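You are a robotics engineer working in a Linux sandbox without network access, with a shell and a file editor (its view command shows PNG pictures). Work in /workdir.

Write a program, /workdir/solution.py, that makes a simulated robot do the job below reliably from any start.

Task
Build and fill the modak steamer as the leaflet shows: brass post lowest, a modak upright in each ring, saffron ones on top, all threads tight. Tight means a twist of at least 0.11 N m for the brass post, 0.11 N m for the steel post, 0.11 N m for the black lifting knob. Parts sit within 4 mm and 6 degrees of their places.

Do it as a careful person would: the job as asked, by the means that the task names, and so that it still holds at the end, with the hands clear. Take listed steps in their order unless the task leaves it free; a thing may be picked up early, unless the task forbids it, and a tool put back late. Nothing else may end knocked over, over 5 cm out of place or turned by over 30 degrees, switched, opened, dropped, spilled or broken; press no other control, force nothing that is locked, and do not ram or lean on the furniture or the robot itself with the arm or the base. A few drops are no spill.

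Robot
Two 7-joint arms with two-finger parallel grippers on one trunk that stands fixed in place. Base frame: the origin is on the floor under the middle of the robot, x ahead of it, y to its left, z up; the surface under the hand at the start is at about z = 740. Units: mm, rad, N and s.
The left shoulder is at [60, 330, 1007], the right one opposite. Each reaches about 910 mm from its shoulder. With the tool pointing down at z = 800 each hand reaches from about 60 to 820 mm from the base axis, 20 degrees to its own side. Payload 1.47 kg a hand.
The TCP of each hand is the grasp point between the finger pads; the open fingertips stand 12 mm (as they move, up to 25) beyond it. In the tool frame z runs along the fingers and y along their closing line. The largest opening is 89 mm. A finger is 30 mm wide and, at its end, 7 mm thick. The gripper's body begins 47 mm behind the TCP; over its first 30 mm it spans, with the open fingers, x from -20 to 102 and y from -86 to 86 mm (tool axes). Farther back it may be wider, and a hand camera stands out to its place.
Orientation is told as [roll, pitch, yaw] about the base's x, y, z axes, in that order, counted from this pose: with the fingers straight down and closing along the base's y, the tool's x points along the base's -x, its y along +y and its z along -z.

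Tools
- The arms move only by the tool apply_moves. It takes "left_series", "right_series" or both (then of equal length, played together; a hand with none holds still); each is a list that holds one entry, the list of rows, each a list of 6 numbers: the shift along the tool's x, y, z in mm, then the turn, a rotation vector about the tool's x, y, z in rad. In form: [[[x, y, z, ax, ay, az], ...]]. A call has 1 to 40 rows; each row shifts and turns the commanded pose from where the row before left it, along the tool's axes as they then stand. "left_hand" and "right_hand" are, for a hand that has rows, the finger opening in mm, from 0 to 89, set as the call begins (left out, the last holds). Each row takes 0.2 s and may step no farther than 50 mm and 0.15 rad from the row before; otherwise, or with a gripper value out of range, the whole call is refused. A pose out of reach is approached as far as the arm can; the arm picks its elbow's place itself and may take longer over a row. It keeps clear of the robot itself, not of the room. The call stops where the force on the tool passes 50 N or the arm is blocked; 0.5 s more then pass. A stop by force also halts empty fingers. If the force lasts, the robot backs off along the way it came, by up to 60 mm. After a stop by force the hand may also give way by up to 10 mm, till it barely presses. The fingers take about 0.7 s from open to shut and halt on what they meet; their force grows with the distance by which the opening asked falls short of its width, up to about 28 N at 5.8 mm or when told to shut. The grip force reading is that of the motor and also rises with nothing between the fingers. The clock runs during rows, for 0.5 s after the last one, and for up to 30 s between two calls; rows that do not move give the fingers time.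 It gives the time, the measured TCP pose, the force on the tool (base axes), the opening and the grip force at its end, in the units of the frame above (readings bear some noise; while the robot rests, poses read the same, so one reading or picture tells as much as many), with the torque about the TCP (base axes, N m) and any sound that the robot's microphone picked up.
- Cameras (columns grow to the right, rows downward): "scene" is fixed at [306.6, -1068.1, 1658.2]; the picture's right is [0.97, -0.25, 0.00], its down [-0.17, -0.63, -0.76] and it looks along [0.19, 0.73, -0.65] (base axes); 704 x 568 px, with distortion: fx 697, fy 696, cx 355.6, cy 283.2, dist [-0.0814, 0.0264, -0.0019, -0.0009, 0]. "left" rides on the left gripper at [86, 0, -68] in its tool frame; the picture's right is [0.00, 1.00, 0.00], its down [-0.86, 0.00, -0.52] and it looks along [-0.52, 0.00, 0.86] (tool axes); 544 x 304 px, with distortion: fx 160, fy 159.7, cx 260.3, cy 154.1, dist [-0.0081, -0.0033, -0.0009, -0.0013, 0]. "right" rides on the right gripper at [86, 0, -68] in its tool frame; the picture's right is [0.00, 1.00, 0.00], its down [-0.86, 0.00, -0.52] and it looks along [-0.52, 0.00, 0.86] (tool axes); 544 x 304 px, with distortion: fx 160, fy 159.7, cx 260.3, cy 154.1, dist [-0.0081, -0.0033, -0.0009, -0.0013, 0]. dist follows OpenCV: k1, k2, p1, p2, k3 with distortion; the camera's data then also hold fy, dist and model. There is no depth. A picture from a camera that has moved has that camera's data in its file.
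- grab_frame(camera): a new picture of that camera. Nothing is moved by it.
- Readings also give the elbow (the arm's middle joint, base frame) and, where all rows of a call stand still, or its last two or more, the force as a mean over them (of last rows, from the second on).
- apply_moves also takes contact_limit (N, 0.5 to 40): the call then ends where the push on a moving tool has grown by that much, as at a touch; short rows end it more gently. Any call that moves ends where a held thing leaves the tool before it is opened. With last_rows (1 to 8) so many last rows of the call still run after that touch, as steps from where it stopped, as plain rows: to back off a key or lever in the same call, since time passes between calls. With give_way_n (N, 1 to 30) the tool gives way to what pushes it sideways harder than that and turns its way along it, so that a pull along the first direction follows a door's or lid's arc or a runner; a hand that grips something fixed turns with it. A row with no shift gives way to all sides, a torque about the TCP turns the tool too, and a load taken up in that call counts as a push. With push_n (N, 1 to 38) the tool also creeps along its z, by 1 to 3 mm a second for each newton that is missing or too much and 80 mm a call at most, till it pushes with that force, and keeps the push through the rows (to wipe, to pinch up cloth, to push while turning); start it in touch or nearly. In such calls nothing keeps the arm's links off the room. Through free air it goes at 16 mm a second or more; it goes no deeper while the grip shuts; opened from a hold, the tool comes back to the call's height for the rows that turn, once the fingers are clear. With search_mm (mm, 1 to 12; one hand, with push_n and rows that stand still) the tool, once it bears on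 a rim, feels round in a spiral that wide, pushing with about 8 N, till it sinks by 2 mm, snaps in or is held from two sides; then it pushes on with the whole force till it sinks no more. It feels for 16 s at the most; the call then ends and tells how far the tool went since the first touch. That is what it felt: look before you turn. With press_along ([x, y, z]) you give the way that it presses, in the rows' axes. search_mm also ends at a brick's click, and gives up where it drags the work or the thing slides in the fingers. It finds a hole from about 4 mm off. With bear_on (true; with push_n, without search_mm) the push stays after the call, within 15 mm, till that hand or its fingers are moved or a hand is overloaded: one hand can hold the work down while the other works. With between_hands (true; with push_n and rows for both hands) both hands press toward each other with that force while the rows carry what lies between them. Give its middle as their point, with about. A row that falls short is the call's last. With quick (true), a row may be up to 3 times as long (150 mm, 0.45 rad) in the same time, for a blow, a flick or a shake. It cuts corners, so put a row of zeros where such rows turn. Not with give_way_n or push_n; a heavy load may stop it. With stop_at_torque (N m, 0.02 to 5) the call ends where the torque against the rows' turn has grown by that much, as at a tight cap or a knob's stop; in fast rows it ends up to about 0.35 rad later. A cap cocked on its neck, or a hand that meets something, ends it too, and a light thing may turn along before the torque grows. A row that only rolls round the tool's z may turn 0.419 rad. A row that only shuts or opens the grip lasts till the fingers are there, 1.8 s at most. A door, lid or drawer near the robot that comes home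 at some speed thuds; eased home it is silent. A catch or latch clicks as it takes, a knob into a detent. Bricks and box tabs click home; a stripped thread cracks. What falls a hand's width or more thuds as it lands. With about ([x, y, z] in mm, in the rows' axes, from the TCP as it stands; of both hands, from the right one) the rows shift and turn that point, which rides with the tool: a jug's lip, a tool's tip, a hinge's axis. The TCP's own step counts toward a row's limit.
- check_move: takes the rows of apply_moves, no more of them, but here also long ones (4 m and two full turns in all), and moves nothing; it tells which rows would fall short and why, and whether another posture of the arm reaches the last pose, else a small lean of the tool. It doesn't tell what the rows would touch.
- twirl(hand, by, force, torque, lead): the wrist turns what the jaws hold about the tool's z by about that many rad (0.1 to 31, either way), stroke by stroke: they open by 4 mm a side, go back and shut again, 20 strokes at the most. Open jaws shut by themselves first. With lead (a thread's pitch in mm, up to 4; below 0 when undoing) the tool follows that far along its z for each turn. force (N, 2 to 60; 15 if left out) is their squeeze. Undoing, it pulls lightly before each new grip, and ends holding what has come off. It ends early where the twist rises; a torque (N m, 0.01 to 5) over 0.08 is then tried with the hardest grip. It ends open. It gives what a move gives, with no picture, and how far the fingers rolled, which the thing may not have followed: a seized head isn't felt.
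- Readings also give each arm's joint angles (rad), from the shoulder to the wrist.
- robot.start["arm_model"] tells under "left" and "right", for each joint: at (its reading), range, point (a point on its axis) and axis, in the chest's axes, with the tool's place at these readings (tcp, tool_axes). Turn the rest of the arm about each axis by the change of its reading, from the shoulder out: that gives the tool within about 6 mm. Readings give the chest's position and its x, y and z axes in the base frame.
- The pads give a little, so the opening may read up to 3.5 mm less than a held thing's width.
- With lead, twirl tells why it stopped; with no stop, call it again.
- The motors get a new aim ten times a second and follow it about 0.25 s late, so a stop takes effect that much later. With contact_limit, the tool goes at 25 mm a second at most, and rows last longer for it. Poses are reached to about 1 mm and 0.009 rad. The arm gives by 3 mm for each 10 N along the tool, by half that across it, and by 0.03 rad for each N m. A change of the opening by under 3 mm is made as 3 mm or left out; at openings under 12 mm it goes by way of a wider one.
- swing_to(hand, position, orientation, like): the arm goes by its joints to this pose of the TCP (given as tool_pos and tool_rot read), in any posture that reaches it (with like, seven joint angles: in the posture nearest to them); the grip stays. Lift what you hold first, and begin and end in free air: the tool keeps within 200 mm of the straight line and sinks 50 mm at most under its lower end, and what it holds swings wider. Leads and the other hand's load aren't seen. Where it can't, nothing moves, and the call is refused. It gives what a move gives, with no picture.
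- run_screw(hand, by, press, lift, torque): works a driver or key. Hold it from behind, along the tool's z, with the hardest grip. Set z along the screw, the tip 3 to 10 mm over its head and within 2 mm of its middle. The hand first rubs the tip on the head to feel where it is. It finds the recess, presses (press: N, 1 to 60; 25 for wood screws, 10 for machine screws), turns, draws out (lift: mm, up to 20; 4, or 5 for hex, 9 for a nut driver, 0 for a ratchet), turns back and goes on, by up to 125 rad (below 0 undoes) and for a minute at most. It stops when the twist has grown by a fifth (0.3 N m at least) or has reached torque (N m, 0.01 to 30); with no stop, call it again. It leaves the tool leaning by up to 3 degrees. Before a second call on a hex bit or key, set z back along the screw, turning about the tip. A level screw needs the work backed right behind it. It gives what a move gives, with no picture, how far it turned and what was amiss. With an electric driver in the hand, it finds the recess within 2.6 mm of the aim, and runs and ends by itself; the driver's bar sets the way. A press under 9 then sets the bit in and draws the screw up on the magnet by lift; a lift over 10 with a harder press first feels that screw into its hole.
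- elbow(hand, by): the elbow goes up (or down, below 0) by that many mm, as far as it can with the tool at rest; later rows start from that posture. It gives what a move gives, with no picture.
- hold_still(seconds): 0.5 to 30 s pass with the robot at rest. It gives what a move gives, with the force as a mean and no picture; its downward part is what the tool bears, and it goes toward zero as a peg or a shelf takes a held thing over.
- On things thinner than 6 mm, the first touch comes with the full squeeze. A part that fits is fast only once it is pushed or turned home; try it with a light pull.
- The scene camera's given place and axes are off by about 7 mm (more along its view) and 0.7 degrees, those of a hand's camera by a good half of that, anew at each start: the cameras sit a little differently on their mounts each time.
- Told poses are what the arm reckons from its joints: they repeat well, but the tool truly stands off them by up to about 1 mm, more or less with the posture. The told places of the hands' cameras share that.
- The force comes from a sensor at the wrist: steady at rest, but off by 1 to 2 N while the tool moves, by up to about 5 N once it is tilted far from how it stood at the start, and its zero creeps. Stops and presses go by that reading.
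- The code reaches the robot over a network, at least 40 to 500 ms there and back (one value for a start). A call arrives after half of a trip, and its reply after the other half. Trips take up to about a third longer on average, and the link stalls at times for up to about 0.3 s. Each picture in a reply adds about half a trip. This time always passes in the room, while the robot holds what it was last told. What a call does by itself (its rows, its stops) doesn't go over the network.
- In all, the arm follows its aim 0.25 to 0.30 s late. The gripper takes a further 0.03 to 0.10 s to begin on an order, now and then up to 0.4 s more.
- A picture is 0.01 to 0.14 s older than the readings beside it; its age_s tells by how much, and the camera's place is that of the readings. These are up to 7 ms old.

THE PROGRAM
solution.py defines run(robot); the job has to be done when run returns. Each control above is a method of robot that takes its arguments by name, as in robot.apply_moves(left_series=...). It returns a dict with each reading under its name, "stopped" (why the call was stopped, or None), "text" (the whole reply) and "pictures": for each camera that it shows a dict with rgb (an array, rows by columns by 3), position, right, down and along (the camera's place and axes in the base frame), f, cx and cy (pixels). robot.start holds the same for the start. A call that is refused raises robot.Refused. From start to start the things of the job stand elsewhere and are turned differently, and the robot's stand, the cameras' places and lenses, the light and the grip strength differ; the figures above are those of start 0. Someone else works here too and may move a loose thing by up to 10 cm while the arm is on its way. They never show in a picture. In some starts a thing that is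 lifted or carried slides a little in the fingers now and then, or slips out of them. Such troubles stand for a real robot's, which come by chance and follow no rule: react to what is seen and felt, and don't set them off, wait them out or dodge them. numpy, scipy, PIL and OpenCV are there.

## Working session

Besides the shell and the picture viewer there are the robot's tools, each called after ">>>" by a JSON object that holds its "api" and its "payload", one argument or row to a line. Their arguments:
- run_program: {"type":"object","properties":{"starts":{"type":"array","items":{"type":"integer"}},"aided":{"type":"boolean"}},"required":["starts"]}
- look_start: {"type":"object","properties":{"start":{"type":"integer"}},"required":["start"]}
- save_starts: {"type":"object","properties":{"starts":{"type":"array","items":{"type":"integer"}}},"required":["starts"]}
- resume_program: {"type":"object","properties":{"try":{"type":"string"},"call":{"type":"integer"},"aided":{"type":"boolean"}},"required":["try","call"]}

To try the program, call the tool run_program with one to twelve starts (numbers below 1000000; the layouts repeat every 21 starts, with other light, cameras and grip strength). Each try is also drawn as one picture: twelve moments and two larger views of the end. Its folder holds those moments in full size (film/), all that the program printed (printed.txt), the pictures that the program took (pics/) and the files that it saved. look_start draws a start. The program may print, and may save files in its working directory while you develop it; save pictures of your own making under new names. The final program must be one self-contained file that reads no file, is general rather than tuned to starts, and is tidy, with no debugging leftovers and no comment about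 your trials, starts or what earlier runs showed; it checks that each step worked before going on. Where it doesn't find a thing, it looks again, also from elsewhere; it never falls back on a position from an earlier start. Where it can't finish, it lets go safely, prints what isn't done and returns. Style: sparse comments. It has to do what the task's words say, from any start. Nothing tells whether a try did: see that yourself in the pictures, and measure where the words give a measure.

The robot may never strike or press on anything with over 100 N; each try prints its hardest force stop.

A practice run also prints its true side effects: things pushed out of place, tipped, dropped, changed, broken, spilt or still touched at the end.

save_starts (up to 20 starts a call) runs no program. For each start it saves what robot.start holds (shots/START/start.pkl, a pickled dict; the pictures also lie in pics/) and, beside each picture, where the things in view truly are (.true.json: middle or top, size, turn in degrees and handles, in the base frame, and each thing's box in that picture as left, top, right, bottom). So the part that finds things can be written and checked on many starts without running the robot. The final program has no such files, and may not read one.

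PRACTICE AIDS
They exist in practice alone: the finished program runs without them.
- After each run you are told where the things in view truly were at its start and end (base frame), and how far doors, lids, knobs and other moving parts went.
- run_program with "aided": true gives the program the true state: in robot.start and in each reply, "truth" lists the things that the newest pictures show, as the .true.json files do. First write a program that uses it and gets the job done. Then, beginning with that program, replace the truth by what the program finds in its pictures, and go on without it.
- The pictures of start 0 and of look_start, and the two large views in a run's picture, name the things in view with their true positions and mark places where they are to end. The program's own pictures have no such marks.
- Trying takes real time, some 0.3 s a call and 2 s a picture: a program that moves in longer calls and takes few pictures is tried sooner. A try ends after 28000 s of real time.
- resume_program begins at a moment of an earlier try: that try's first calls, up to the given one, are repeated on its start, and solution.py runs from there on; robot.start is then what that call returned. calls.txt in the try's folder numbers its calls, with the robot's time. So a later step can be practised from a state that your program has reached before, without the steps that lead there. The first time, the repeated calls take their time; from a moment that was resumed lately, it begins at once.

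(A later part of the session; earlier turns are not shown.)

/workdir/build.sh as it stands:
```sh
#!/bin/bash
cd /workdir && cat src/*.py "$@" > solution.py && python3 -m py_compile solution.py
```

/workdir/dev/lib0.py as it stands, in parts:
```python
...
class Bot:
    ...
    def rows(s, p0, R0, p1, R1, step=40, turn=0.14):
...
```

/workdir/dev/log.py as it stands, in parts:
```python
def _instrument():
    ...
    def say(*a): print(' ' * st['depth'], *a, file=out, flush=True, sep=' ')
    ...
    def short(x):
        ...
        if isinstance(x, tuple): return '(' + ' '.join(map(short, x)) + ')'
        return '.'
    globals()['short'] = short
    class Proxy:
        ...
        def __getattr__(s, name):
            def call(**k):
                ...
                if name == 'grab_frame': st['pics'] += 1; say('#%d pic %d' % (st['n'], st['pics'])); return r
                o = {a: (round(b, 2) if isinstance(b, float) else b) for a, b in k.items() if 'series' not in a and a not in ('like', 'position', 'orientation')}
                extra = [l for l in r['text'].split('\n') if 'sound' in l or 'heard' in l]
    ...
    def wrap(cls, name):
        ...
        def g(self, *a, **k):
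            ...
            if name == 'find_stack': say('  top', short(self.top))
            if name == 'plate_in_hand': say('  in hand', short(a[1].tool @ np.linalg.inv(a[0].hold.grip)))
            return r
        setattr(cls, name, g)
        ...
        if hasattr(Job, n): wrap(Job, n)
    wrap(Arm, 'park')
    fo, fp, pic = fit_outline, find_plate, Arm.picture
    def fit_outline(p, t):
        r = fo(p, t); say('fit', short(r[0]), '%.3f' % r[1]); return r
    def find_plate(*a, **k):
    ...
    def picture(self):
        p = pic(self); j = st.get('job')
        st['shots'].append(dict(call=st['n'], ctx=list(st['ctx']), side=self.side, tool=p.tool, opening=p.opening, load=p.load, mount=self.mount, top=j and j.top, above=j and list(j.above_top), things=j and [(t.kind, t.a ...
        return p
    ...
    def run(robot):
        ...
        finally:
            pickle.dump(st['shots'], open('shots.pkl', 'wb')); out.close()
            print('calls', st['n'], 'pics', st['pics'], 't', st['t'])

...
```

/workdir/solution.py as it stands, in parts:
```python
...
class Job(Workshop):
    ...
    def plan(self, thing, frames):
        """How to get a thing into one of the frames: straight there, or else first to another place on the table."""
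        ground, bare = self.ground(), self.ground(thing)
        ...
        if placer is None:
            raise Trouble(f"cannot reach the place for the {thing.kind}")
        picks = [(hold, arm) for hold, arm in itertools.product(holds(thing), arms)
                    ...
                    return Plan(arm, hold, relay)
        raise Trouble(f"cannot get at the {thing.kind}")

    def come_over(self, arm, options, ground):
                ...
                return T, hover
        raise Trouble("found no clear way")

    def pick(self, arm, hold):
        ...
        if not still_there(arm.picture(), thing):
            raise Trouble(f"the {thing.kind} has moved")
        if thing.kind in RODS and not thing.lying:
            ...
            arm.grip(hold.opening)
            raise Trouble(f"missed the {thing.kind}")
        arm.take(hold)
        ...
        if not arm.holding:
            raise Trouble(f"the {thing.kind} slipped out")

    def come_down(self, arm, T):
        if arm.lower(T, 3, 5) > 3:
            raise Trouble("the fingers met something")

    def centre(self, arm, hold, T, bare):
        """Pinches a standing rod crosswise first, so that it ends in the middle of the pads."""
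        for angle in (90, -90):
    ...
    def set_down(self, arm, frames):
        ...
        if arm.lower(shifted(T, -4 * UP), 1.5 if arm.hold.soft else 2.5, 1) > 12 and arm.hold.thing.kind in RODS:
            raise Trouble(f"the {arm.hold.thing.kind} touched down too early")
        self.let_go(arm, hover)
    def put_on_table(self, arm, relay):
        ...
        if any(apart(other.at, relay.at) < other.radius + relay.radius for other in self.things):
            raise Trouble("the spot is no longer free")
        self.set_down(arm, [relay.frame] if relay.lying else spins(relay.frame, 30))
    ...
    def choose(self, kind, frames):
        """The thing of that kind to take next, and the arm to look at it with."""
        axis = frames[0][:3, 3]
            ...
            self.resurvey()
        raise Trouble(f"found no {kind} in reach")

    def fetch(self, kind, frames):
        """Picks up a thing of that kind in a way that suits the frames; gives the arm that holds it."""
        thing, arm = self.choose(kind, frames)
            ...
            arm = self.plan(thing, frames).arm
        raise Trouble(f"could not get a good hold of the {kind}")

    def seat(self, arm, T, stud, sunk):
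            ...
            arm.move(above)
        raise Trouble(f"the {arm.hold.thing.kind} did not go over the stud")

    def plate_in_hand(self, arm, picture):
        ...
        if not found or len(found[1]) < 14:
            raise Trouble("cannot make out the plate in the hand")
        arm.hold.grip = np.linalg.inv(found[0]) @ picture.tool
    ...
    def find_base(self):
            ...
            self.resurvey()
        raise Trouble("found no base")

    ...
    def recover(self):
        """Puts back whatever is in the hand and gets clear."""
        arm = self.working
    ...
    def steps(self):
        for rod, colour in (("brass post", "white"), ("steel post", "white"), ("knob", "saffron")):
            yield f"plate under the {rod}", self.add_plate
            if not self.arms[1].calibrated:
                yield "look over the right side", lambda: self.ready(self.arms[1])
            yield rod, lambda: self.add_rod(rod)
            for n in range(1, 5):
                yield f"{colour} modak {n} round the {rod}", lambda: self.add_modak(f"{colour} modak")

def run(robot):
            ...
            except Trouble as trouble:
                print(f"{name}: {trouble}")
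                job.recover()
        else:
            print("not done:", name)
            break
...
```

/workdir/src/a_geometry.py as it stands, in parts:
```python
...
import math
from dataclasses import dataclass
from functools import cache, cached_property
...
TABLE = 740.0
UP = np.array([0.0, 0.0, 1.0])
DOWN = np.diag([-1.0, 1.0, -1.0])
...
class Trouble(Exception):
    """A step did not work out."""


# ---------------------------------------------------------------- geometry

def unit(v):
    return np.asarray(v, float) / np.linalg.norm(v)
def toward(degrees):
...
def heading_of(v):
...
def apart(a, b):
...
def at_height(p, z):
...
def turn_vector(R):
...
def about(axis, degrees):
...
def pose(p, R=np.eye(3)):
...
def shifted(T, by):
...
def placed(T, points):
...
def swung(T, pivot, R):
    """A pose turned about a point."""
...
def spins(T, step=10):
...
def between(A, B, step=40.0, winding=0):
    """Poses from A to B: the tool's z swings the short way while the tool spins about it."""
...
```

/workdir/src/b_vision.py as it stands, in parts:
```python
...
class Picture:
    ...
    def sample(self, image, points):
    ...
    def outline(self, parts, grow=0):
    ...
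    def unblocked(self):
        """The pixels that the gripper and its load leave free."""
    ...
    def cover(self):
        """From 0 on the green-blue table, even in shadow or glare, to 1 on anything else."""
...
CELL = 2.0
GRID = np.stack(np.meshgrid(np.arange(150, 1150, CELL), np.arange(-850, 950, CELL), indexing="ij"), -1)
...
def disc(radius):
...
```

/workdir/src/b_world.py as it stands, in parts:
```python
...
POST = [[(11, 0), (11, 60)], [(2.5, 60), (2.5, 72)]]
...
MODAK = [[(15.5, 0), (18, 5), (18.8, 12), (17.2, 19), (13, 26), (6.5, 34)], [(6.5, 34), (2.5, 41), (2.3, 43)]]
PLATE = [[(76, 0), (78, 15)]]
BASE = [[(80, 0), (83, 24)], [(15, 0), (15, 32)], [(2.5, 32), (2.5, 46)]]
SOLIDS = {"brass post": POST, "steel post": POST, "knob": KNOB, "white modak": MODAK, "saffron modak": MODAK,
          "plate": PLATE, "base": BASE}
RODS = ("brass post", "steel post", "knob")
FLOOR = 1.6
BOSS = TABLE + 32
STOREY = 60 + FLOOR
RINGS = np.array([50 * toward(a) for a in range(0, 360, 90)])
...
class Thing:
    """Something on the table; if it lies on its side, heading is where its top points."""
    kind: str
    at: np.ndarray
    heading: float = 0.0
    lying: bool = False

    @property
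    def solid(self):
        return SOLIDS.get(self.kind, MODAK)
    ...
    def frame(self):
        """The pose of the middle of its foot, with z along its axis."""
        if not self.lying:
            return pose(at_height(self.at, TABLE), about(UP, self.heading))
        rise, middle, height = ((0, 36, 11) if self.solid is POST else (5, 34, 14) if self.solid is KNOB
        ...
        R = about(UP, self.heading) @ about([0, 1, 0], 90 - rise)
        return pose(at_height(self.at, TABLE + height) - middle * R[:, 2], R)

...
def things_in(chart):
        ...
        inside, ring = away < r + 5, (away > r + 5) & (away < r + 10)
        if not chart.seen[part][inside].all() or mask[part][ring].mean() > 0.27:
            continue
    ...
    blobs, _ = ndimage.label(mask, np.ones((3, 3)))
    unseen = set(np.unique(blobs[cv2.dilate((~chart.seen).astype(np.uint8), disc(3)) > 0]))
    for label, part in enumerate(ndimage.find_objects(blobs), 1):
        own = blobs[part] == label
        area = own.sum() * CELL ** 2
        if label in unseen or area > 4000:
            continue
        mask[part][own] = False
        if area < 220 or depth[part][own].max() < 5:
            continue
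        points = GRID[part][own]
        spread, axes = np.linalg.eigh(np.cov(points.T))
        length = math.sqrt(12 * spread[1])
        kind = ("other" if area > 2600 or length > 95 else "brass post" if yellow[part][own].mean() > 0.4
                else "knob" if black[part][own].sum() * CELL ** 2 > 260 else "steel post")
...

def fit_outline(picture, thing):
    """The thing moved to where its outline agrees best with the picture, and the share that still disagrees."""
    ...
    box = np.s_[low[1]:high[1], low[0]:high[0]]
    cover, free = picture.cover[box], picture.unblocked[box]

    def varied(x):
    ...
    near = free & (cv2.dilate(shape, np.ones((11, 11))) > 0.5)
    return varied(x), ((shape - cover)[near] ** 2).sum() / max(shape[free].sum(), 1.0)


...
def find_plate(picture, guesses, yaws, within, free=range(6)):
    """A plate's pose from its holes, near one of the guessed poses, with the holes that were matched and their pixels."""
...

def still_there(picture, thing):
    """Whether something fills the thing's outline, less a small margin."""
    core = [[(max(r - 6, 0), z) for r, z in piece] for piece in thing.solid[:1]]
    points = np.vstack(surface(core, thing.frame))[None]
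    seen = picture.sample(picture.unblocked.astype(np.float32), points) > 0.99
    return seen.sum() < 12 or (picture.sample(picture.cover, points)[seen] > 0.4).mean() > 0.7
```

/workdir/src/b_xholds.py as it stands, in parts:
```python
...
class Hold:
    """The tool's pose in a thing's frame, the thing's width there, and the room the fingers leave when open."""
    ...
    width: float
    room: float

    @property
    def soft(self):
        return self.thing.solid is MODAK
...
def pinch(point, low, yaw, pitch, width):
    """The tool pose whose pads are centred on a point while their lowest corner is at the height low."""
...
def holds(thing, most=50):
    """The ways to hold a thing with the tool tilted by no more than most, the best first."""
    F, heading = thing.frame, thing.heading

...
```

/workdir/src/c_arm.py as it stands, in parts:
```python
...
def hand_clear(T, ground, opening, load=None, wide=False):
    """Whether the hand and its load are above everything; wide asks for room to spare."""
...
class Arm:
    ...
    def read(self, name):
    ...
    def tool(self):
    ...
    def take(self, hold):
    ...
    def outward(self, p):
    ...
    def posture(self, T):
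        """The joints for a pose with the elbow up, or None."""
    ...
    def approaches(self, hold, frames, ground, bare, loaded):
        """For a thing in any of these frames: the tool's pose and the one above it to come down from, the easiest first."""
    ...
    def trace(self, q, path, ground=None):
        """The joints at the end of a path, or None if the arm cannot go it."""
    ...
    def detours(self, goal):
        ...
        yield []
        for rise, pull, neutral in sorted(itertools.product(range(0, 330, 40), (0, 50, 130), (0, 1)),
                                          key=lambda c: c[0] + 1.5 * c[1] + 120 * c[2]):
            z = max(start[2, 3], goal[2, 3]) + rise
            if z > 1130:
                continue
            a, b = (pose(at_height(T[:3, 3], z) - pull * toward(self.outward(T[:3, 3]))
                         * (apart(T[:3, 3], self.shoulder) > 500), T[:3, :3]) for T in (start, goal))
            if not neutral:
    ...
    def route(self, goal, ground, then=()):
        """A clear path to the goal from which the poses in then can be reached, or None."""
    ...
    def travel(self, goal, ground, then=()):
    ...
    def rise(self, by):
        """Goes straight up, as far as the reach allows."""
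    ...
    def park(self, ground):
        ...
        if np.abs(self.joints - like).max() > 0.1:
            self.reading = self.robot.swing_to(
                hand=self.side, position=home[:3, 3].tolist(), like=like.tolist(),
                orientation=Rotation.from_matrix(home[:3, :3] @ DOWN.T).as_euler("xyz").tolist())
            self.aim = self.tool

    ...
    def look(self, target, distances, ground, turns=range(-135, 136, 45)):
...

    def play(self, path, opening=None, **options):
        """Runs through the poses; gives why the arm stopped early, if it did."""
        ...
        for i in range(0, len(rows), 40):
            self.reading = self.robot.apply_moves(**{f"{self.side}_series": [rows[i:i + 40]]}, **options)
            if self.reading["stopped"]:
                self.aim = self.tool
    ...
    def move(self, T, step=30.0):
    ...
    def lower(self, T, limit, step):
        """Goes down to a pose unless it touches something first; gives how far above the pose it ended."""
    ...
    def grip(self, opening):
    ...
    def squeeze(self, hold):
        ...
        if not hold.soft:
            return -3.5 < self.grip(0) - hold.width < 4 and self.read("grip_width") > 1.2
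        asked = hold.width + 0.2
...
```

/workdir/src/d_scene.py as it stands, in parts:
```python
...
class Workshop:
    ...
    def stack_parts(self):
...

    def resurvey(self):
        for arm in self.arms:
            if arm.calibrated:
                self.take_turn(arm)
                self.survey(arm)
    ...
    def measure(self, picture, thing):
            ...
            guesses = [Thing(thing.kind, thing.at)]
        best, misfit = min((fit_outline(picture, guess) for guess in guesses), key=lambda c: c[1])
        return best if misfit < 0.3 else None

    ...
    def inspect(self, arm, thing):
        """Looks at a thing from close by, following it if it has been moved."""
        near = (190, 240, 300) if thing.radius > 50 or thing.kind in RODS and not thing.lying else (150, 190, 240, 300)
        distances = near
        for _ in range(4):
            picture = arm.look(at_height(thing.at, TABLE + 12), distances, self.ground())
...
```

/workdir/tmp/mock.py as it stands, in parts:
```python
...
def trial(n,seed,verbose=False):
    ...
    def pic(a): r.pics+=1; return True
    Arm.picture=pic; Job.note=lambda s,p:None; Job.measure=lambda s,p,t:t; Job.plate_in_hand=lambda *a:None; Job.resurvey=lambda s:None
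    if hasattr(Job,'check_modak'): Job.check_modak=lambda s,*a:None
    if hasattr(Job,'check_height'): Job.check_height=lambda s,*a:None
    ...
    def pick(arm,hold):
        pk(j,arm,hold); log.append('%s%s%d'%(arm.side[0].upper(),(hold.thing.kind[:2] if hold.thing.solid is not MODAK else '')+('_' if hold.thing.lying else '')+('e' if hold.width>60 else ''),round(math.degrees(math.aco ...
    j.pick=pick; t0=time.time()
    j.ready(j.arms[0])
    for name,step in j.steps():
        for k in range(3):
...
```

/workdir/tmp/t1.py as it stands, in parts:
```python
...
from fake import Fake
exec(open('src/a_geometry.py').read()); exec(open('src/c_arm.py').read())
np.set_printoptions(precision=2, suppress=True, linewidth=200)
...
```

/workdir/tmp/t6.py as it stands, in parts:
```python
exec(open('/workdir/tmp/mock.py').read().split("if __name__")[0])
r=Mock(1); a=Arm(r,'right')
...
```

View /workdir/tmp/o.png

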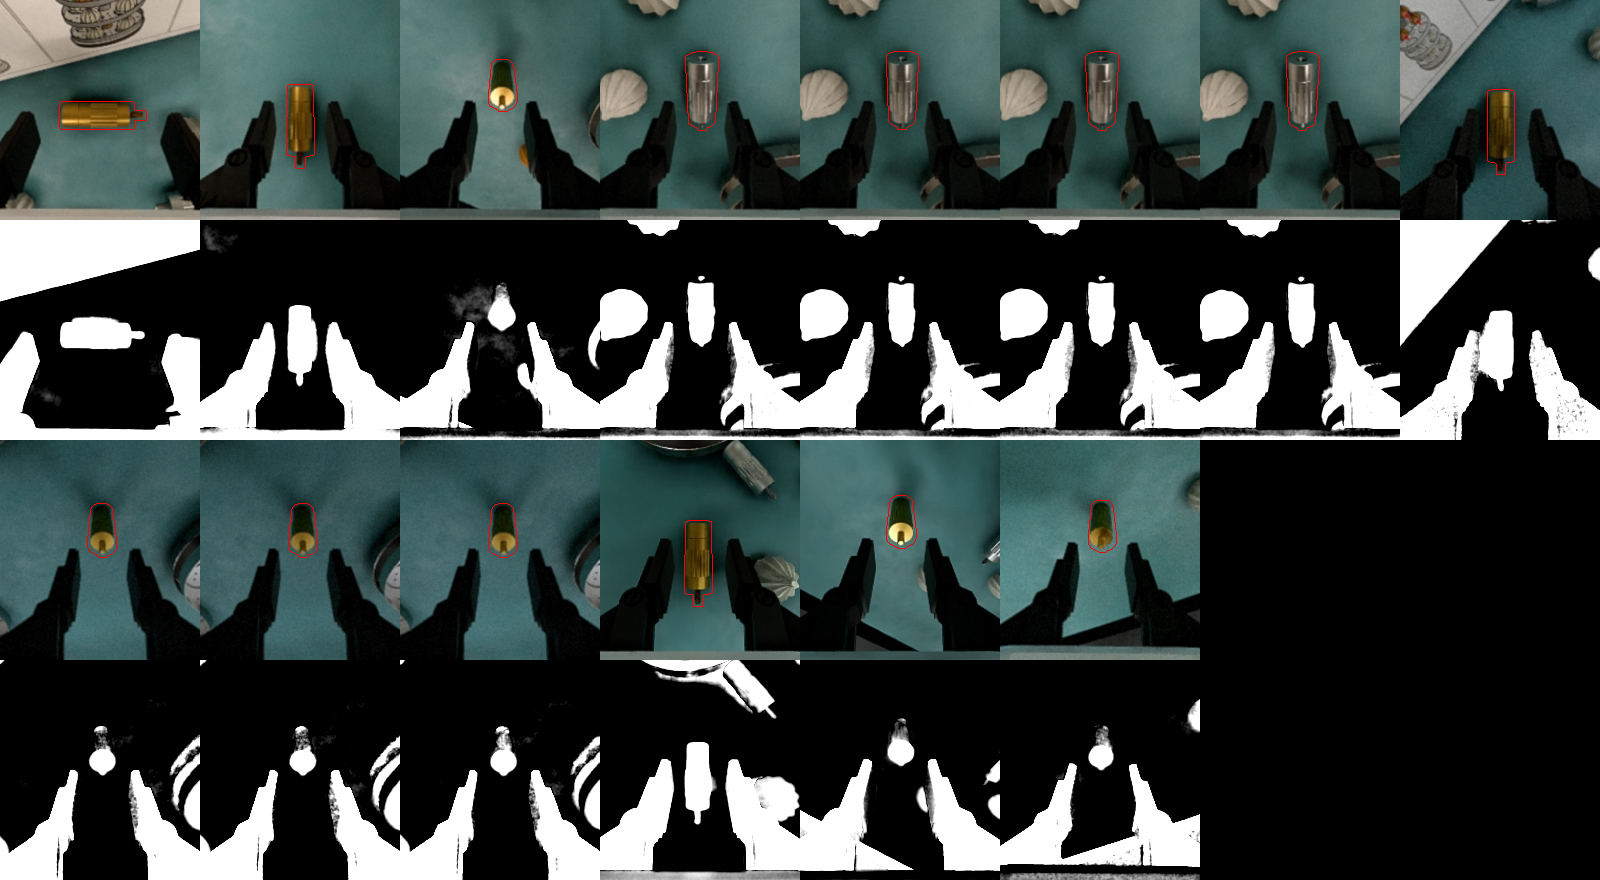

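```bash
cd /workdir && cp -r src src_024 && python3 - <<'E'
import re
def sub(path, old, new, cnt=1):
    s=open(path).read(); assert s.count(old)>=1,(path,old[:60]); 
    if cnt==1: assert s.count(old)==1,(path,old[:60],s.count(old))
    open(path,'w').write(s.replace(old,new))
W='src/b_world.py'
sub(W,'''    """Something on the table; if it lies on its side, heading is where its top points."""
''','''    """A loose thing; if it lies on its side, heading is where its top points."""
''')
sub(W,'''    lying: bool = False

''','''    lying: bool = False
    level: float = TABLE

''')
sub(W,"return pose(at_height(self.at, TABLE), about(UP, self.heading))","return pose(at_height(self.at, self.level), about(UP, self.heading))")
sub(W,"return pose(at_height(self.at, TABLE + height) - middle","return pose(at_height(self.at, self.level + height) - middle")
sub(W,"if not chart.seen[part][inside].all() or mask","if chart.seen[part][inside].mean() < (0.94 if r < 60 else 1) or mask")
sub(W,'''    unseen = set(np.unique(blobs[cv2.dilate((~chart.seen).astype(np.uint8), disc(3)) > 0]))
''','''    border = cv2.dilate((~chart.seen).astype(np.uint8), np.ones((3, 3))) > 0
''')
sub(W,'''        area = own.sum() * CELL ** 2
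        if label in unseen or area > 4000:
            continue
        mask[part][own] = False
        if area < 220 or depth[part][own].max() < 5:
            continue
        points = GRID[part][own]
        spread, axes = np.linalg.eigh(np.cov(points.T))
        length = math.sqrt(12 * spread[1])
''','''        points, cut = GRID[part][own], border[part][own].sum() * CELL
        area = len(points) * CELL ** 2
        spread, axes = np.linalg.eigh(np.cov(points.T, bias=True))
        width, length = np.sqrt(12 * spread.clip(0))
        if area > 4000 or cut and not (cut < 32 and 54 < length < 80 and 16 < width < 32):
            continue
        mask[part][own] = False
        if area < 220 or depth[part][own].max() < 5:
            continue
''')
sub(W,"def fit_outline(picture, thing):","def fit_outline(picture, thing, hidden):")
sub(W,"cover, free = picture.cover[box], picture.unblocked[box]","cover, free = picture.cover[box], (picture.unblocked & ~picture.outline(hidden, 3))[box]")
sub(W,'''    return varied(x), ((shape - cover)[near] ** 2).sum() / max(shape[free].sum(), 1.0)
''','''    shown = shape[free].sum()
    return varied(x), ((shape - cover)[near] ** 2).sum() / shown if shown > 0.5 * shape.sum() else 1.0


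def find_pleats(picture, foot, within):
    """How far an upright modak stands from the foot point, by its twelve pleats; None if it shows none."""
    heights, angles = np.linspace(16, 37, 12), np.arange(0, 360, 3)
    radii = np.interp(heights, (14, 21, 28, 36, 43), (18.8, 17.2, 13, 6.5, 2.5))
    circle = np.array([toward(a) for a in angles])
    skin = foot + radii[:, None, None] * circle + heights[:, None, None] * UP
    normals = circle - np.gradient(radii, heights)[:, None, None] * UP
    facing = normals @ unit(picture.frame[:3, 3] - foot - 25 * UP) / np.linalg.norm(normals, axis=2)
    weights, wave = np.clip(facing - 0.2, 0, 0.4), np.exp(12j * np.radians(angles))
    grey = np.log(picture.rgb.astype(np.float32).mean(axis=2) + 10)

    def smooth(values, size):
        return ndimage.uniform_filter1d(values, size, mode="wrap")

    def clarity(offset):
        seen = picture.sample(grey, skin + [*offset, 0])
        ripple = seen - smooth(seen, 10)
        ripple /= np.sqrt(smooth(ripple ** 2, 10) + 0.02 ** 2)
        return np.abs(smooth((weights * ripple).sum(axis=0) * wave, 30)).sum() / weights.sum()

    best = max(itertools.product(np.arange(-within, within + 1, 1.5), repeat=2), key=clarity)
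    best = max((np.add(best, step) for step in itertools.product(np.arange(-1, 1.1, 0.25), repeat=2)), key=clarity)
    return best if clarity(best) > 0.3 else None
''')
s=open(W).read(); i=s.index('\n\n\n\ndef still_there')
open(W,'w').write(s[:i]+'''


def still_there(picture, thing):
    """Whether something fills the thing's outline; a shiny rod mirrors the table in much of it."""
    inside = picture.outline(thing.parts) & picture.unblocked
    return inside.sum() < 80 or picture.cover[inside].mean() > (0.27 if thing.kind in RODS else 0.72)
''')
H='src/b_xholds.py'
sub(H,'''    room: float

''','''    room: float
    rough: bool = False

''')
s=open(H).read(); i=s.index('    F, heading = thing.frame')
open(H,'w').write(s[:i]+'''    F, heading, level = thing.frame, thing.heading, thing.level

    def hold(T, width, room, rough=False):
        return Hold(thing, np.linalg.inv(F) @ T, width, room, rough)

    if thing.solid is PLATE:
        for pitch, roll, spoke, side in sorted(
                itertools.product((0, 9, -9, 18, -18, 27), (0, 7, 14), (45, 30, 60), (90, -90)),
                key=lambda c: abs(c[0]) + 1.3 * c[1] + abs(c[2] - 45) / 3):
            rim = placed(F, 76.7 * toward(spoke) + 12 * UP)
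            T = pinch(rim, level + 6, heading + spoke + side, pitch, 3)
            yield hold(swung(T, rim, about(toward(heading + spoke + 90), roll)), 3.2, 17)
        return
    pitches = [p for p in (0, 8, 15, -8, 22, -15, 29, -22, 36, -29, 42, -36, 48, -42) if abs(p) <= most]
    if not thing.lying:
        z, low, width = (12, 4.8, 38) if thing.solid is MODAK else (45, 28, 22) if thing.solid is POST else (56, 40, 30)
        for pitch in pitches:
            yield hold(pinch(F[:3, 3] + z * UP, level + low, heading, pitch, width), width, 15)
        return
    z, width, length = (12, 38, 0) if thing.solid is MODAK else (37, 22, 72) if thing.solid is POST else (55, 30, 67)
    for pitch, side in itertools.product(pitches, (0, 180)):
        yield hold(pinch(placed(F, z * UP), level + 2.5, heading + side, pitch, width), width, 17)
    if thing.kind not in RODS:
        return
    for pitch, side in itertools.product(pitches, (90, -90)):
        yield hold(pinch(placed(F, length / 2 * UP), level + 2.5, heading + side, pitch, length), length, 22)
    # Taken askew, a rod turns as the fingers shut: good enough to lay it down somewhere better.
    for skew, pitch, side in itertools.product((15, -15, 30, -30), pitches, (0, 180)):
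        T = pinch(placed(F, (z - 2) * UP), level + 2.5, heading + side + skew, pitch, width)
        yield hold(T, width, 15 + 0.7 * abs(skew), rough=True)
''')
A='src/c_arm.py'
sub(A,"return -3.5 < self.grip(0) - hold.width < 4 and self.read(\"grip_width\") > 1.2","width = self.grip(0)\n            return max(1.2, hold.width - 3.5) < width < hold.width + (hold.room - 6 if hold.rough else 4)")
sub(A,'''            self.reading = self.robot.apply_moves(**{f"{self.side}_series": [rows[i:i + 40]]}, **options)
''','''            self.call(self.robot.apply_moves, **{f"{self.side}_series": [rows[i:i + 40]]}, **options)
''')
sub(A,'''            self.reading = self.robot.swing_to(
                hand=self.side, position=home[:3, 3].tolist(), like=like.tolist(),
                orientation=Rotation.from_matrix(home[:3, :3] @ DOWN.T).as_euler("xyz").tolist())
''','''            self.call(self.robot.swing_to, hand=self.side, position=home[:3, 3].tolist(), like=like.tolist(),
                      orientation=Rotation.from_matrix(home[:3, :3] @ DOWN.T).as_euler("xyz").tolist())
''')
sub(A,'''    def play(self, path,''','''    def call(self, control, **arguments):
        try:
            self.reading = control(**arguments)
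        except self.robot.Refused as refusal:
            self.aim = self.tool
            raise Trouble(str(refusal)) from refusal

    def play(self, path,''')
S='src/d_scene.py'
sub(S,'''        best, misfit = min((fit_outline(picture, guess) for guess in guesses), key=lambda c: c[1])
''','''        hidden = self.stack_parts() + [points for other in self.things for points in other.parts]
        best, misfit = min((fit_outline(picture, guess, hidden) for guess in guesses), key=lambda c: c[1])
''')
sub(S,'''        """Looks at a thing from close by, following it if it has been moved."""
''','''        """Looks at a thing from close by, following it if it has been moved."""
        if thing.level > TABLE:
            return thing
''')
sub(S,'''on")


    def resurvey''','''on")

    def resurvey''')
E
cat > src/e_job.py <<'E'


# ---------------------------------------------------------------- the job

PECKS = sorted((1.4 * (i * toward(0) + j * toward(60)) for i in range(-2, 3) for j in range(-2, 3) if abs(i + j) < 3),
               key=np.linalg.norm)
TIGHT = 0.11


@dataclass
class Plan:
    arm: Arm
    hold: Hold
    relay: Thing = None


class Job(Workshop):
    def pick_poses(self, arm, hold, ground, bare):
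        thing = hold.thing
        frames = ([thing.frame] if thing.lying else spins(thing.frame, 90) if thing.solid is PLATE
                  else spins(replace(thing, heading=arm.outward(thing.at)).frame))
        return arm.approaches(hold, frames, ground, bare, False)

    def place_poses(self, arm, hold, frames, ground):
        return arm.approaches(hold, frames, ground, ground, True)

    def plan(self, thing, frames):
        """How to get a thing into one of the frames: straight there, or else first to another place on the table."""
        ground, bare = self.ground(), self.ground(thing)
        arms = sorted(self.arms, key=lambda arm: arm is not self.working)
        upright, most = Thing(thing.kind, thing.at), 30 if thing.solid is MODAK else 16
        if thing.solid is PLATE or not thing.lying:
            for hold, arm in itertools.product(holds(thing, most), arms):
                if self.pick_poses(arm, hold, ground, bare) and self.place_poses(arm, hold, frames, bare):
                    return Plan(arm, hold)
        placer = next((arm for hold, arm in itertools.product(holds(upright, most), arms)
                       if self.place_poses(arm, hold, frames, bare)), None)
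        if placer is None:
            raise Trouble(f"cannot reach the place for the {thing.kind}")
        picks = [(hold, arm) for hold, arm in itertools.product(holds(thing), arms)
                 if self.pick_poses(arm, hold, ground, bare)]
        need = upright.radius + (45 if thing.kind in RODS else 24)
        for company in ([placer], []):
            spots = {arm: self.free_spots(thing, [arm] + company, need) for arm in arms}
            for hold, arm in picks:
                for spot in () if hold.rough else spots[arm]:
                    relay = Thing(thing.kind, spot)
                    if self.place_poses(arm, hold, spins(relay.frame, 30), bare):
                        return Plan(arm, hold, relay)
            if not thing.lying:
                break
        for hold, arm in picks if thing.lying else ():
            for spot, swing in itertools.product(self.free_spots(thing, [arm], 70), (180, 135, 225, 90, 270)):
                relay = Thing(thing.kind, spot, arm.outward(spot) + swing, True)
                if self.place_poses(arm, hold, [relay.frame], bare) and any(
                        self.pick_poses(arm, steep, bare, bare) for steep in holds(relay)
                        if steep.grip[2, 2] < -0.65 and not steep.rough):
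                    return Plan(arm, hold, relay)
        raise Trouble(f"cannot get at the {thing.kind}")

    def come_over(self, arm, options, ground):
        for _ in range(2 if options else 0):
            for T, hover in options[:5]:
                if arm.travel(hover, ground, [T]):
                    return T, hover
            arm.park(ground)
        raise Trouble("found no clear way")

    def pick(self, arm, hold):
        thing, ground, bare = hold.thing, self.ground(), self.ground(hold.thing)
        arm.grip(hold.opening)
        T, hover = self.come_over(arm, self.pick_poses(arm, hold, ground, bare), ground)
        if not still_there(arm.picture(), thing):
            raise Trouble(f"the {thing.kind} has moved")
        if thing.kind in RODS and not thing.lying:
            self.centre(arm, hold, T, bare)
        self.come_down(arm, T)
        if not arm.squeeze(hold):
            arm.grip(hold.opening)
            raise Trouble(f"missed the {thing.kind}")
        arm.take(hold)
        self.things.remove(thing)
        arm.move(hover, 15)
        if not arm.holding:
            raise Trouble(f"the {thing.kind} slipped out")

    def come_down(self, arm, T):
        if arm.lower(T, 3, 5) > 3:
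            raise Trouble("the fingers met something")

    def centre(self, arm, hold, T, bare):
        """Pinches a standing rod crosswise first, so that it ends in the middle of the pads."""
        for angle in (90, -90):
            turns = [swung(T, hold.thing.frame[:3, 3], about(UP, a)) for a in np.linspace(0, angle, 13)]
            over = [shifted(S, (arm.aim[2, 3] - T[2, 3]) * UP) for S in turns]
            if arm.trace(arm.joints, over + turns[::-1]) is not None and all(
                    hand_clear(S, bare, hold.opening) for S in turns):
                arm.play(over)
                self.come_down(arm, turns[-1])
                arm.grip(0)
                arm.grip(hold.opening)
                arm.play(turns[::-1])
                return

    def let_go(self, arm, hover):
        arm.grip(arm.hold.parting)
        arm.take(None)
        arm.move(shifted(arm.aim, (hover[2, 3] - arm.aim[2, 3]) * UP), 15)

    def set_down(self, arm, frames):
        ground = self.ground()
        T, hover = self.come_over(arm, self.place_poses(arm, arm.hold, frames, ground), ground)
        arm.lower(shifted(T, 12 * UP), 3, 5)
        if arm.lower(shifted(T, -4 * UP), 1.5 if arm.hold.soft else 2.5, 1) > 19:
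            raise Trouble(f"the {arm.hold.thing.kind} touched down too early")
        self.let_go(arm, hover)

    def put_on_table(self, arm, relay):
        picture = arm.look(at_height(relay.at, TABLE), (200, 260), self.ground())
        if picture:
            self.note([picture])
        if any(apart(other.at, relay.at) < other.radius + relay.radius for other in self.things):
            raise Trouble("the spot is no longer free")
        self.set_down(arm, [relay.frame] if relay.lying else spins(relay.frame, 30))
        self.things.append(relay)

    def choose(self, kind, frames):
        """The thing of that kind to take next, and the arm to look at it with."""
        axis = frames[0][:3, 3]
        for _ in range(2):
            things = sorted(self.of_kind(kind), key=lambda thing: (thing.level == TABLE, (
                min(apart(thing.at, axis), 200) * 3 + apart(thing.at, self.nearest_arm(thing.at).shoulder))))
            for thing in things:
                if thing.solid is not MODAK:
                    return thing, self.nearest_arm(thing.at)
                try:
                    return thing, self.plan(thing, frames).arm
                except Trouble:
                    continue
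            self.resurvey()
        raise Trouble(f"found no {kind} in reach")

    def fetch(self, kind, frames):
        """Picks up a thing of that kind in a way that suits the frames; gives the arm that holds it."""
        thing, arm = self.choose(kind, frames)
        for _ in range(9):
            self.ready(arm)
            thing = self.inspect(arm, thing)
            plan = self.plan(thing, frames)
            if plan.arm is not arm:
                arm = plan.arm
                continue
            self.pick(arm, plan.hold)
            if plan.relay is None:
                return arm
            self.put_on_table(arm, plan.relay)
            thing = plan.relay
            arm = self.plan(thing, frames).arm
        raise Trouble(f"could not get a good hold of the {kind}")

    def seat(self, arm, T, offsets, sink):
        """Lowers the load till it has sunk over the stud, trying the offsets in turn; T is its final pose."""
        on_stud = (14 if (T @ np.linalg.inv(arm.hold.grip))[2, 3] < BOSS + 20 else 12) - FLOOR * (arm.hold.thing.kind in RODS)
        for offset in offsets:
            aim = shifted(T, offset)
            arm.lower(shifted(aim, (on_stud + 5) * UP), 3, 5)
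            height = arm.lower(shifted(aim, -3 * UP), 2.5, 1) - 3
            if height < on_stud - sink:
                return
            if height > 27:
                break
            # A rod that has slid down in the fingers meets the stud earlier.
            on_stud = max(on_stud, height)
            arm.move(shifted(aim, max(height + 10, on_stud + 5) * UP))
        raise Trouble(f"the {arm.hold.thing.kind} did not go over the stud")

    def plate_in_hand(self, arm):
        """Measures how the plate hangs in the fingers; gives its pose."""
        picture = arm.picture()
        T, tips = picture.tool @ np.linalg.inv(arm.hold.grip), placed(picture.tool, [0, 0, 19])
        guesses = [shifted(swung(T, tips, about(picture.tool[:3, 0], a) @ about(picture.tool[:3, 1], b)), -drop * UP)
                   for a in range(-20, 21, 4) for b in (-10, -5, 0, 5, 10) for drop in (0, 5)]
        found = find_plate(picture, guesses, [yaw + quarter for yaw in range(-9, 10, 3) for quarter in (0, 90)], 14)
        if not found or len(found[1]) < 20:
            raise Trouble("cannot make out the plate in the hand")
        arm.hold.grip = np.linalg.inv(found[0]) @ picture.tool
        arm.take(arm.hold)
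        return found[0]

    def find_base(self):
        for _ in range(2):
            for dish in self.of_kind("base") + self.of_kind("plate"):
                arm = self.nearest_arm(dish.at)
                self.ready(arm)
                try:
                    self.inspect(arm, dish)
                except Trouble:
                    pass
                if len(self.of_kind("base")) == 1:
                    return self.of_kind("base")[0]
            self.resurvey()
        raise Trouble("found no base")

    def add_plate(self):
        def frames():
            return spins(pose(at_height(base.at, BOSS)) if base else shifted(self.top, STOREY * UP), 90)

        base = self.find_base() if self.top is None else None
        arm = self.fetch("plate", frames())
        self.plate_in_hand(arm)
        if base:
            base = self.inspect(arm, base)
        else:
            self.find_stack(arm)
        ground = self.ground()
        T, hover = self.come_over(arm, self.place_poses(arm, arm.hold, frames(), ground), ground)
        goal = T @ np.linalg.inv(arm.hold.grip)
        self.plate_in_hand(arm)
        arm.move(shifted(goal @ arm.hold.grip, hover[:3, 3] - T[:3, 3]))
        self.seat(arm, goal @ arm.hold.grip, PECKS, 7)
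        if self.plate_in_hand(arm)[2, 3] > goal[2, 3] + 6:
            raise Trouble("the plate rests on the stud")
        self.let_go(arm, hover)
        self.things = [thing for thing in self.things if thing is not base]
        self.top, self.above_top = goal, []

    def add_rod(self, kind):
        def frames():
            return spins(shifted(self.top, FLOOR * UP))

        arm = self.working if self.above_top else self.fetch(kind, frames())
        self.find_stack(arm)
        hold = arm.hold or self.rod_hold
        ground = self.ground()
        self.above_top = []
        bare = self.ground()
        T, hover = self.come_over(arm, arm.approaches(hold, frames(), ground, bare, bool(arm.hold)), ground)
        if arm.hold:
            self.seat(arm, T, [PECKS[0], 7 * toward(heading_of(T[:3, 1]))] + PECKS, 3.3)
        self.above_top, self.rod_hold = [(SOLIDS[kind], FLOOR * UP)], hold
        arm.take(None)
        try:
            Screwing(arm, hold, shifted(T, 4 * UP), bare).run()
        finally:
            arm.grip(hold.opening)
        arm.move(hover, 15)

    def add_modak(self, kind):
        def frames():
            return spins(self.top @ pose(ring))

        free = [ring + FLOOR * UP for ring in RINGS if all(apart(ring, at) > 20 for _, at in self.above_top)]
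        ring = max(free, key=lambda ring: placed(self.top, ring)[0])
        arm = self.fetch(kind, frames())
        again = arm.hold.thing.level > TABLE
        self.find_stack(arm)
        self.set_down(arm, frames())
        self.above_top.append((MODAK, ring))
        offset = self.check_modak(arm, ring)
        if offset is not None and np.linalg.norm(offset) < (3.4 if again else 2.8):
            return
        self.above_top.pop()
        if offset is None:
            raise Trouble("no upright modak shows in the ring")
        foot = placed(self.top, ring)
        self.things.append(Thing(kind, foot[:2] + offset, level=foot[2]))
        raise Trouble("the modak stands off the middle of its ring")

    def check_modak(self, arm, ring):
        """How far the modak stands from the middle of its ring, or None if none is seen upright there."""
        picture = self.find_stack(arm)
        foot = placed(self.top, ring)
        offset = find_pleats(picture, foot, 6)
        for turns in () if offset is not None and np.linalg.norm(offset) < 2.8 else ((0, 45, -45), (90, -90, 135, -135)):
            picture = arm.look(foot, (160, 190, 230), self.ground(), turns)
            closer = picture and find_pleats(picture, foot, 15)
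            if closer is not None:
                return closer
        return offset

    def recover(self):
        """Puts back whatever is in the hand and gets clear."""
        arm = self.working
        arm.rise(50)
        if arm.holding:
            thing = arm.hold.thing
            for spot in [thing.at] + self.free_spots(thing, [arm], thing.radius + 25):
                try:
                    self.put_on_table(arm, replace(thing, at=spot, level=TABLE))
                    return
                except Trouble:
                    arm.rise(30)
                    if not arm.holding:
                        break
        if arm.hold:
            arm.take(None)
            arm.grip(89)
            arm.rise(60)
            self.resurvey()

    def steps(self):
        yield "look over the left side", lambda: self.ready(self.arms[0])
        for rod, colour in (("brass post", "white"), ("steel post", "white"), ("knob", "saffron")):
            yield f"plate under the {rod}", self.add_plate
            if not self.arms[1].calibrated:
                yield "look over the right side", lambda: self.ready(self.arms[1])
            yield rod, lambda: self.add_rod(rod)
            for n in range(1, 5):
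                yield f"{colour} modak {n} round the {rod}", lambda: self.add_modak(f"{colour} modak")


def run(robot):
    job = Job(robot)
    for name, step in job.steps():
        for attempt in range(5):
            try:
                step()
                break
            except Trouble as trouble:
                print(f"{name}: {trouble}")
                job.recover()
        else:
            print("not done:", name)
            break
    job.working.park(job.ground())
E
cat > src/d_screw.py <<'E'


# ---------------------------------------------------------------- threads

class Screwing:
    """Turns a rod that sits on its stud down the thread, stroke by stroke, and then tight."""

    def __init__(self, arm, hold, T, ground):
        self.arm, self.hold, self.start = arm, hold, T
        self.foot = (T @ np.linalg.inv(hold.grip))[:3, 3]
        self.first, self.last = self.limit(1, ground), self.limit(-1, ground)
        self.zero = 0.0

    def spun(self, angle):
        return swung(self.start, self.foot, about(UP, angle))

    def limit(self, way, ground):
        q, angle = self.arm.posture(self.start)[0], 0
        while abs(angle) < 104 and hand_clear(self.spun(angle + 8 * way), ground, self.hold.opening):
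            q = self.arm.trace(q, [self.spun(angle + 8 * way)])
            if q is None:
                break
            angle += 8 * way
        return angle

    @property
    def angle(self):
        return math.degrees(turn_vector(self.arm.aim[:3, :3] @ self.start[:3, :3].T)[2])

    @property
    def twist(self):
        lever = (self.arm.tool[:3, 3] - self.foot) / 1000
        return self.arm.read("torque")[2] + np.cross(lever, self.arm.read("force"))[2] - self.zero

    def turn_by(self, degrees, **options):
        """Turns clockwise while pressing down, which also keeps the base from turning along."""
        steps = np.linspace(0, degrees, math.ceil(degrees / 8) + 1)[1:]
        return self.arm.play([swung(self.arm.aim, self.foot, about(UP, -a)) for a in steps],
                             push_n=5, press_along=(-self.start[2, :3]).tolist(), **options)

    def go_to(self, angle):
        self.arm.grip(self.hold.width + 11)
        self.arm.aim = self.arm.tool
        self.arm.play([self.spun(a) for a in np.linspace(self.angle, angle, int(abs(angle - self.angle) / 8) + 2)])

    def new_grip(self):
        self.go_to(self.first)
        self.zero += self.twist
        if not self.arm.squeeze(self.hold):
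            raise Trouble(f"the {self.hold.thing.kind} is not on its stud")

    def tighten(self):
        """Turns on in small steps; tells whether the twist comes up to well over what is asked."""
        twists = []
        while len(twists) < 12 and self.angle > self.last:
            self.turn_by(3)
            twists.append(self.twist)
            if len(twists) >= 3 and min(twists[-2:]) > 1.5 * TIGHT:
                return True
            if len(twists) >= 4 and max(twists[-3:]) < 0.6 * TIGHT:
                return False
        return len(twists) >= 4 and np.mean(sorted(twists)[-4:]) > 1.15 * TIGHT

    def run(self):
        if self.arm.opening > 0:
            self.new_grip()
        turned = 0.0
        while turned < 3600:
            before = self.angle
            stopped = before - self.last > 8 and self.turn_by(before - self.last, stop_at_torque=0.09)
            stiff = stopped or self.twist > 0.8 * TIGHT
            turned += max(before - self.angle, 20)
            if not stopped or self.angle - self.last < 40:
                self.new_grip()
            if stiff and self.tighten():
                self.go_to(0)
                return
        raise Trouble(f"the {self.hold.thing.kind} did not get tight")
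E
sed -i 's/^from dataclasses import dataclass$/from dataclasses import dataclass, replace/' src/a_geometry.py
python3 - <<'E'
s=open('/workdir/src/e_job.py').read().replace('TIGHT = 0.11\n','')
open('/workdir/src/e_job.py','w').write(s)
s=open('/workdir/src/d_screw.py').read().replace('class Screwing','TIGHT = 0.11\n\n\nclass Screwing')
open('/workdir/src/d_screw.py','w').write(s)
s=open('/workdir/dev/log.py').read()
s=s.replace("""            if name == 'plate_in_hand': say('  in hand', short(a[1].tool @ np.linalg.inv(a[0].hold.grip)))\n""","")
s=s.replace("    wrap(Arm, 'park')\n","    wrap(Arm, 'park'); wrap(Screwing, 'run'); wrap(Screwing, 'tighten')\n")
s=s.replace("def fit_outline(p, t):\n        r = fo(p, t)","def fit_outline(p, t, h):\n        r = fo(p, t, h)")
s=s.replace("        return '.'\n","        if isinstance(x, np.ndarray) and x.size < 4: return str(x)\n        return '.'\n")
s=s.replace("if a not in ('like'","if a not in ('press_along', 'like'").replace("not in ('like', 'position'","not in ('press_along', 'like', 'position'")
s=s.replace("things=j and [(t.kind, t.at, t.heading, t.lying) for t in j.things]","things=j and [(t.kind, t.at, t.heading, t.lying, t.level) for t in j.things]")
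s=s.replace("            pickle.dump(st['shots']","            np.savez_compressed('scenery.npz', s=st['job'].scenery)\n            pickle.dump(st['shots']")
open('/workdir/dev/log.py','w').write(s)
E
./build.sh dev/log.py; grep -n "Tz 0.2\|Tz -0.2\|Tz 0.1[5-9]\|Tz -0.1[5-9]" runs/024*/log.txt | cut -c1-160 | head -8
```

```text
runs/024_start0/log.txt:482:   #387 apply r 1  [620.2, -48.3, 831.3] F [-2.1, -1.8, 4.5] Tz 0.24 w 22.1 27.8 t544 
runs/024_start0/log.txt:483:   #388 apply r 1  [620.2, -48.0, 831.2] F [-1.6, -1.7, 4.2] Tz 0.21 w 22.1 27.7 t545 
runs/024_start3/log.txt:161:     #96 apply l 25  [701.6, 249.6, 849.7] F [-1.3, -1.2, -1.2] Tz 0.16 w 22.1 28.2 t181 
runs/024_start3/log.txt:163:     #98 apply l 15 {'contact_limit': 2.5} [702.0, 249.5, 783.0] F [-1.4, -1.4, -0.4] Tz 0.16 w 22.1 27.1 t188 STOP stopped in row 1
runs/024_start3/log.txt:165:      #99 apply l 4 {'left_hand': 39.0} [702.0, 249.4, 783.0] F [-1.3, -1.3, -0.5] Tz 0.16 w 38.9 0.2 t190 
runs/024_start3/log.txt:166:      #100 apply l 5  [701.4, 250.1, 850.3] F [-1.5, -1.2, -0.5] Tz 0.16 w 38.9 0.1 t192 
runs/024_start3/log.txt:170:    #101 apply l 4 {'left_hand': 89.0} [701.5, 250.1, 850.0] F [-1.6, -1.2, -0.4] Tz 0.16 w 88.8 0.2 t194 
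runs/024_start3/log.txt:506:   #391 apply l 1  [613.5, 62.3, 834.3] F [-2.5, 0.8, 4.5] Tz 0.16 w 22.1 28.4 t667 
```

```bash
cd /workdir && python3 - <<'E'
def sub(path, old, new):
    s=open(path).read(); assert s.count(old)==1,(path,old[:60],s.count(old))
    open(path,'w').write(s.replace(old,new))
S='src/d_screw.py'
sub(S,"q, angle = self.arm.posture(self.start)[0], 0","q, angle = self.arm.joints, 0")
s=open(S).read(); i=s.index('    def run(self)')
open(S,'w').write(s[:i]+'''    def run(self):
        turned = 0.0
        while turned < 3600:
            before = self.angle
            stiff = before - self.last > 8 and self.turn_by(before - self.last, stop_at_torque=0.09)
            turned += max(before - self.angle, 40)
            self.new_grip()
            if stiff and self.tighten():
                self.go_to(0)
                return
        raise Stuck(f"the {self.hold.thing.kind} did not get tight")
''')
sub(S,'raise Trouble(f"the {self.hold.thing.kind} is not on its stud")','raise Stuck(f"the {self.hold.thing.kind} is not on its stud")')
sub('src/a_geometry.py','''    """A step did not work out."""
''','''    """A step did not work out."""


class Stuck(Trouble):
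    """A step did not work out, and trying again would not help."""
''')
J='src/e_job.py'
s=open(J).read(); i=s.index('        arm = self.working if self.above_top'); j=s.index('    def add_modak')
s=s[:i]+'''        arm = self.fetch(kind, frames())
        self.find_stack(arm)
        hold, ground = arm.hold, self.ground()
        T, hover = self.come_over(arm, self.place_poses(arm, hold, frames(), ground), ground)
        self.seat(arm, T, [PECKS[0], 7 * toward(heading_of(T[:3, 1]))] + PECKS, 3.3)
        self.above_top = [(SOLIDS[kind], FLOOR * UP)]
        arm.take(None)
        try:
            Screwing(arm, hold, shifted(T, 4 * UP), ground).run()
        finally:
            arm.grip(hold.opening)
        arm.move(hover, 15)

'''+s[j:]
s=s.replace('''        for attempt in range(5):
            try:
                step()
                break
            except Trouble as trouble:
                print(f"{name}: {trouble}")
                job.recover()
        else:
            print("not done:", name)
            break
''','''        if not job.attempt(name, step):
            print("not done:", name)
            break
''').replace('''    def steps(self):''','''    def attempt(self, name, step):
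        for _ in range(5):
            try:
                step()
                return True
            except Trouble as trouble:
                print(f"{name}: {trouble}")
                with suppress(Trouble):
                    self.recover()
                if isinstance(trouble, Stuck):
                    break
        return False

    def steps(self):''')
open(J,'w').write(s)
sub('src/a_geometry.py','from dataclasses','from contextlib import suppress\nfrom dataclasses')
M='tmp/mock.py'
sub(M,"Job.plate_in_hand=lambda *a:None","Job.plate_in_hand=lambda *a:np.eye(4)")
sub(M,"Job.check_modak=lambda s,*a:None","Job.check_modak=lambda s,*a:np.zeros(2); Screwing.tighten=lambda s:True")
sub(M,"    j.ready(j.arms[0])\n","")
sub(M,"('e' if hold.width>60 else '')","('e' if hold.width>60 else '')+('r' if hold.rough else '')")
E
./build.sh dev/log.py; export OMP_NUM_THREADS=1; (python3 tmp/mock.py 0 18 3 & python3 tmp/mock.py 0 6 0; wait) 2>&1 | cut -c1-330
```

```text
6 6 | Lpl0|Lbr_42 Lbr0|L0|L0|R0|R0|Lpl0|Rst_42 Rst0|R0|R0|R8|R22|Lpl0|Rkn_e0 Rkn_36 Rkn0|R8|R0|R0|R0 | calls 334 pics 69 rows 2969 17s
0 0 | Lpl0|Lbr_42 Lbr0|R8|R0|R0|R0|Lpl0|Rst_e8 Rst_42 Rst0|R0|R0|R8|R8|Lpl0|Rkn_0 Rkn_36 Rkn0|R0|R0|R0|R0 | calls 345 pics 70 rows 2992 16s
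18 18 | Lpl0|Lbr_42 Lbr0|L0|R0|R0|R0|Lpl0|Rst_e8 Rst_42 Rst0|R15|R0|R15|R29|Lpl0|Rkn_36 Rkn0|L0 <saffron modak 1 round the knob: found no clear way> L0 <saffron modak 1 round the knob: found no clear way> L0 <saffron modak 1 round the knob: found no clear way> FAILED calls 330 pics 67 rows 2980 42s
3 3 | Lpl0|Rbr_42 Rbr0|R8|R0|R0|R0|Lpl0|Rst_22 Rst_42 Rst0|R8|R8|R0|R8|Lpl9|Rkn_0 Rkn_36 Lkn0|L0|L8|R8|R0 | calls 345 pics 70 rows 3019 17s
```

```bash
cd /workdir && cat > tmp/d18.py <<'E'
exec(open('/workdir/tmp/mock.py').read().split("if __name__")[0])
co=Job.come_over
def come_over(s,arm,options,ground):
    try: return co(s,arm,options,ground)
    except Trouble:
        print('top',s.top[:3,3],'aim',arm.aim[:3,3],arm.joints,len(options))
        for T,h in options[:5]:
            st=arm.posture(h); print(T[:3,3],h[:3,3],heading_of(-T[:3,0]),st[0],np.linalg.norm(st[1][5]-arm.shoulder), 'route w/o then',arm.route(h,ground) is not None, 'down',arm.trace(st[0],between(h,T)) is not None, hand_clear(h,ground,arm.opening,arm.load,True), hand_clear(h,ground,arm.hold.parting,arm.load,True),arm.opening)
        raise SystemExit
Job.come_over=come_over
trial(18,18)
E
OMP_NUM_THREADS=1 python3 tmp/d18.py
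```

```text
top [614.   25.  895.2] aim [ 375.2   576.16 1070.  ] [-0.74 -0.27  0.07  2.02  0.02  1.39 -0.02] 5
[664.   25.  925.7] [664.    25.   974.28] 180.0 [ 0.47  0.85 -0.    0.78  0.    1.52  0.47] 637.5426705342921 route w/o then False down True True True 38.0
[664.   25.  925.7] [664.    25.   974.28] -1.2223794084028278e-14 [ 0.47  0.85 -0.    0.77  0.    1.52 -2.67] 637.6548750535712 route w/o then False down True True True 38.0
[664.   25.  925.7] [664.    25.   974.28] 170.0 [ 0.47  0.85 -0.    0.78  0.    1.52  0.29] 637.5485257989482 route w/o then False down True True True 38.0
[664.   25.  925.7] [664.    25.   974.28] -170.0 [ 0.47  0.85 -0.    0.78  0.    1.52  0.64] 637.5385202829378 route w/o then False down True True True 38.0
[664.   25.  925.7] [664.    25.   974.28] 9.999999999999977 [ 0.47  0.85 -0.    0.77  0.    1.52 -2.5 ] 637.659022716425 route w/o then False down True True True 38.0
```

```bash
cd /workdir && python3 - <<'E'
def sub(path, old, new):
    s=open(path).read(); assert s.count(old)==1,(path,old[:60],s.count(old))
    open(path,'w').write(s.replace(old,new))
sub('src/c_arm.py','''        for rise, pull, neutral in sorted(itertools.product(range(0, 330, 40), (0, 50, 130), (0, 1)),
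                                          key=lambda c: c[0] + 1.5 * c[1] + 120 * c[2]):
            z = max(start[2, 3], goal[2, 3]) + rise
            if z > 1130:
                continue
            a, b = (pose(at_height(T[:3, 3], z) - pull * toward(self.outward(T[:3, 3]))
''','''        pulls = (0, 0), (50, 0), (130, 0), (110, 65), (110, -65)
        for rise, (pull, aside), neutral in sorted(itertools.product(range(0, 330, 40), pulls, (0, 1)),
                                                   key=lambda c: c[0] + 1.5 * c[1][0] + abs(c[1][1]) + 120 * c[2]):
            z = max(start[2, 3], goal[2, 3]) + rise
            if z > 1130:
                continue
            a, b = (pose(at_height(T[:3, 3], z) - pull * toward(self.outward(T[:3, 3]) + aside)
''')
E
./build.sh dev/log.py; export OMP_NUM_THREADS=1; (python3 tmp/mock.py 0 18 & python3 tmp/mock.py 5 18; wait) 2>&1 | cut -c1-330
```

```text
18 23 | Lpl0|Rbr_42 Rbr0|R0|R0|R0|R0|Lpl0|Rst_42 Rst0|R15|R0|R15|R29|Lpl0|Lkn_r15 Lkn_36 Lkn0|L0|L8|R0|R0 | calls 328 pics 67 rows 2905 14s
18 18 | Lpl0|Lbr_42 Lbr0|L0|R0|R0|R0|Lpl0|Rst_e8 Rst_42 Rst0|R15|R0|R15|R29|Lpl0|Rkn_36 Rkn0|L0|L8|R0|R0 | calls 332 pics 67 rows 2984 15s
```

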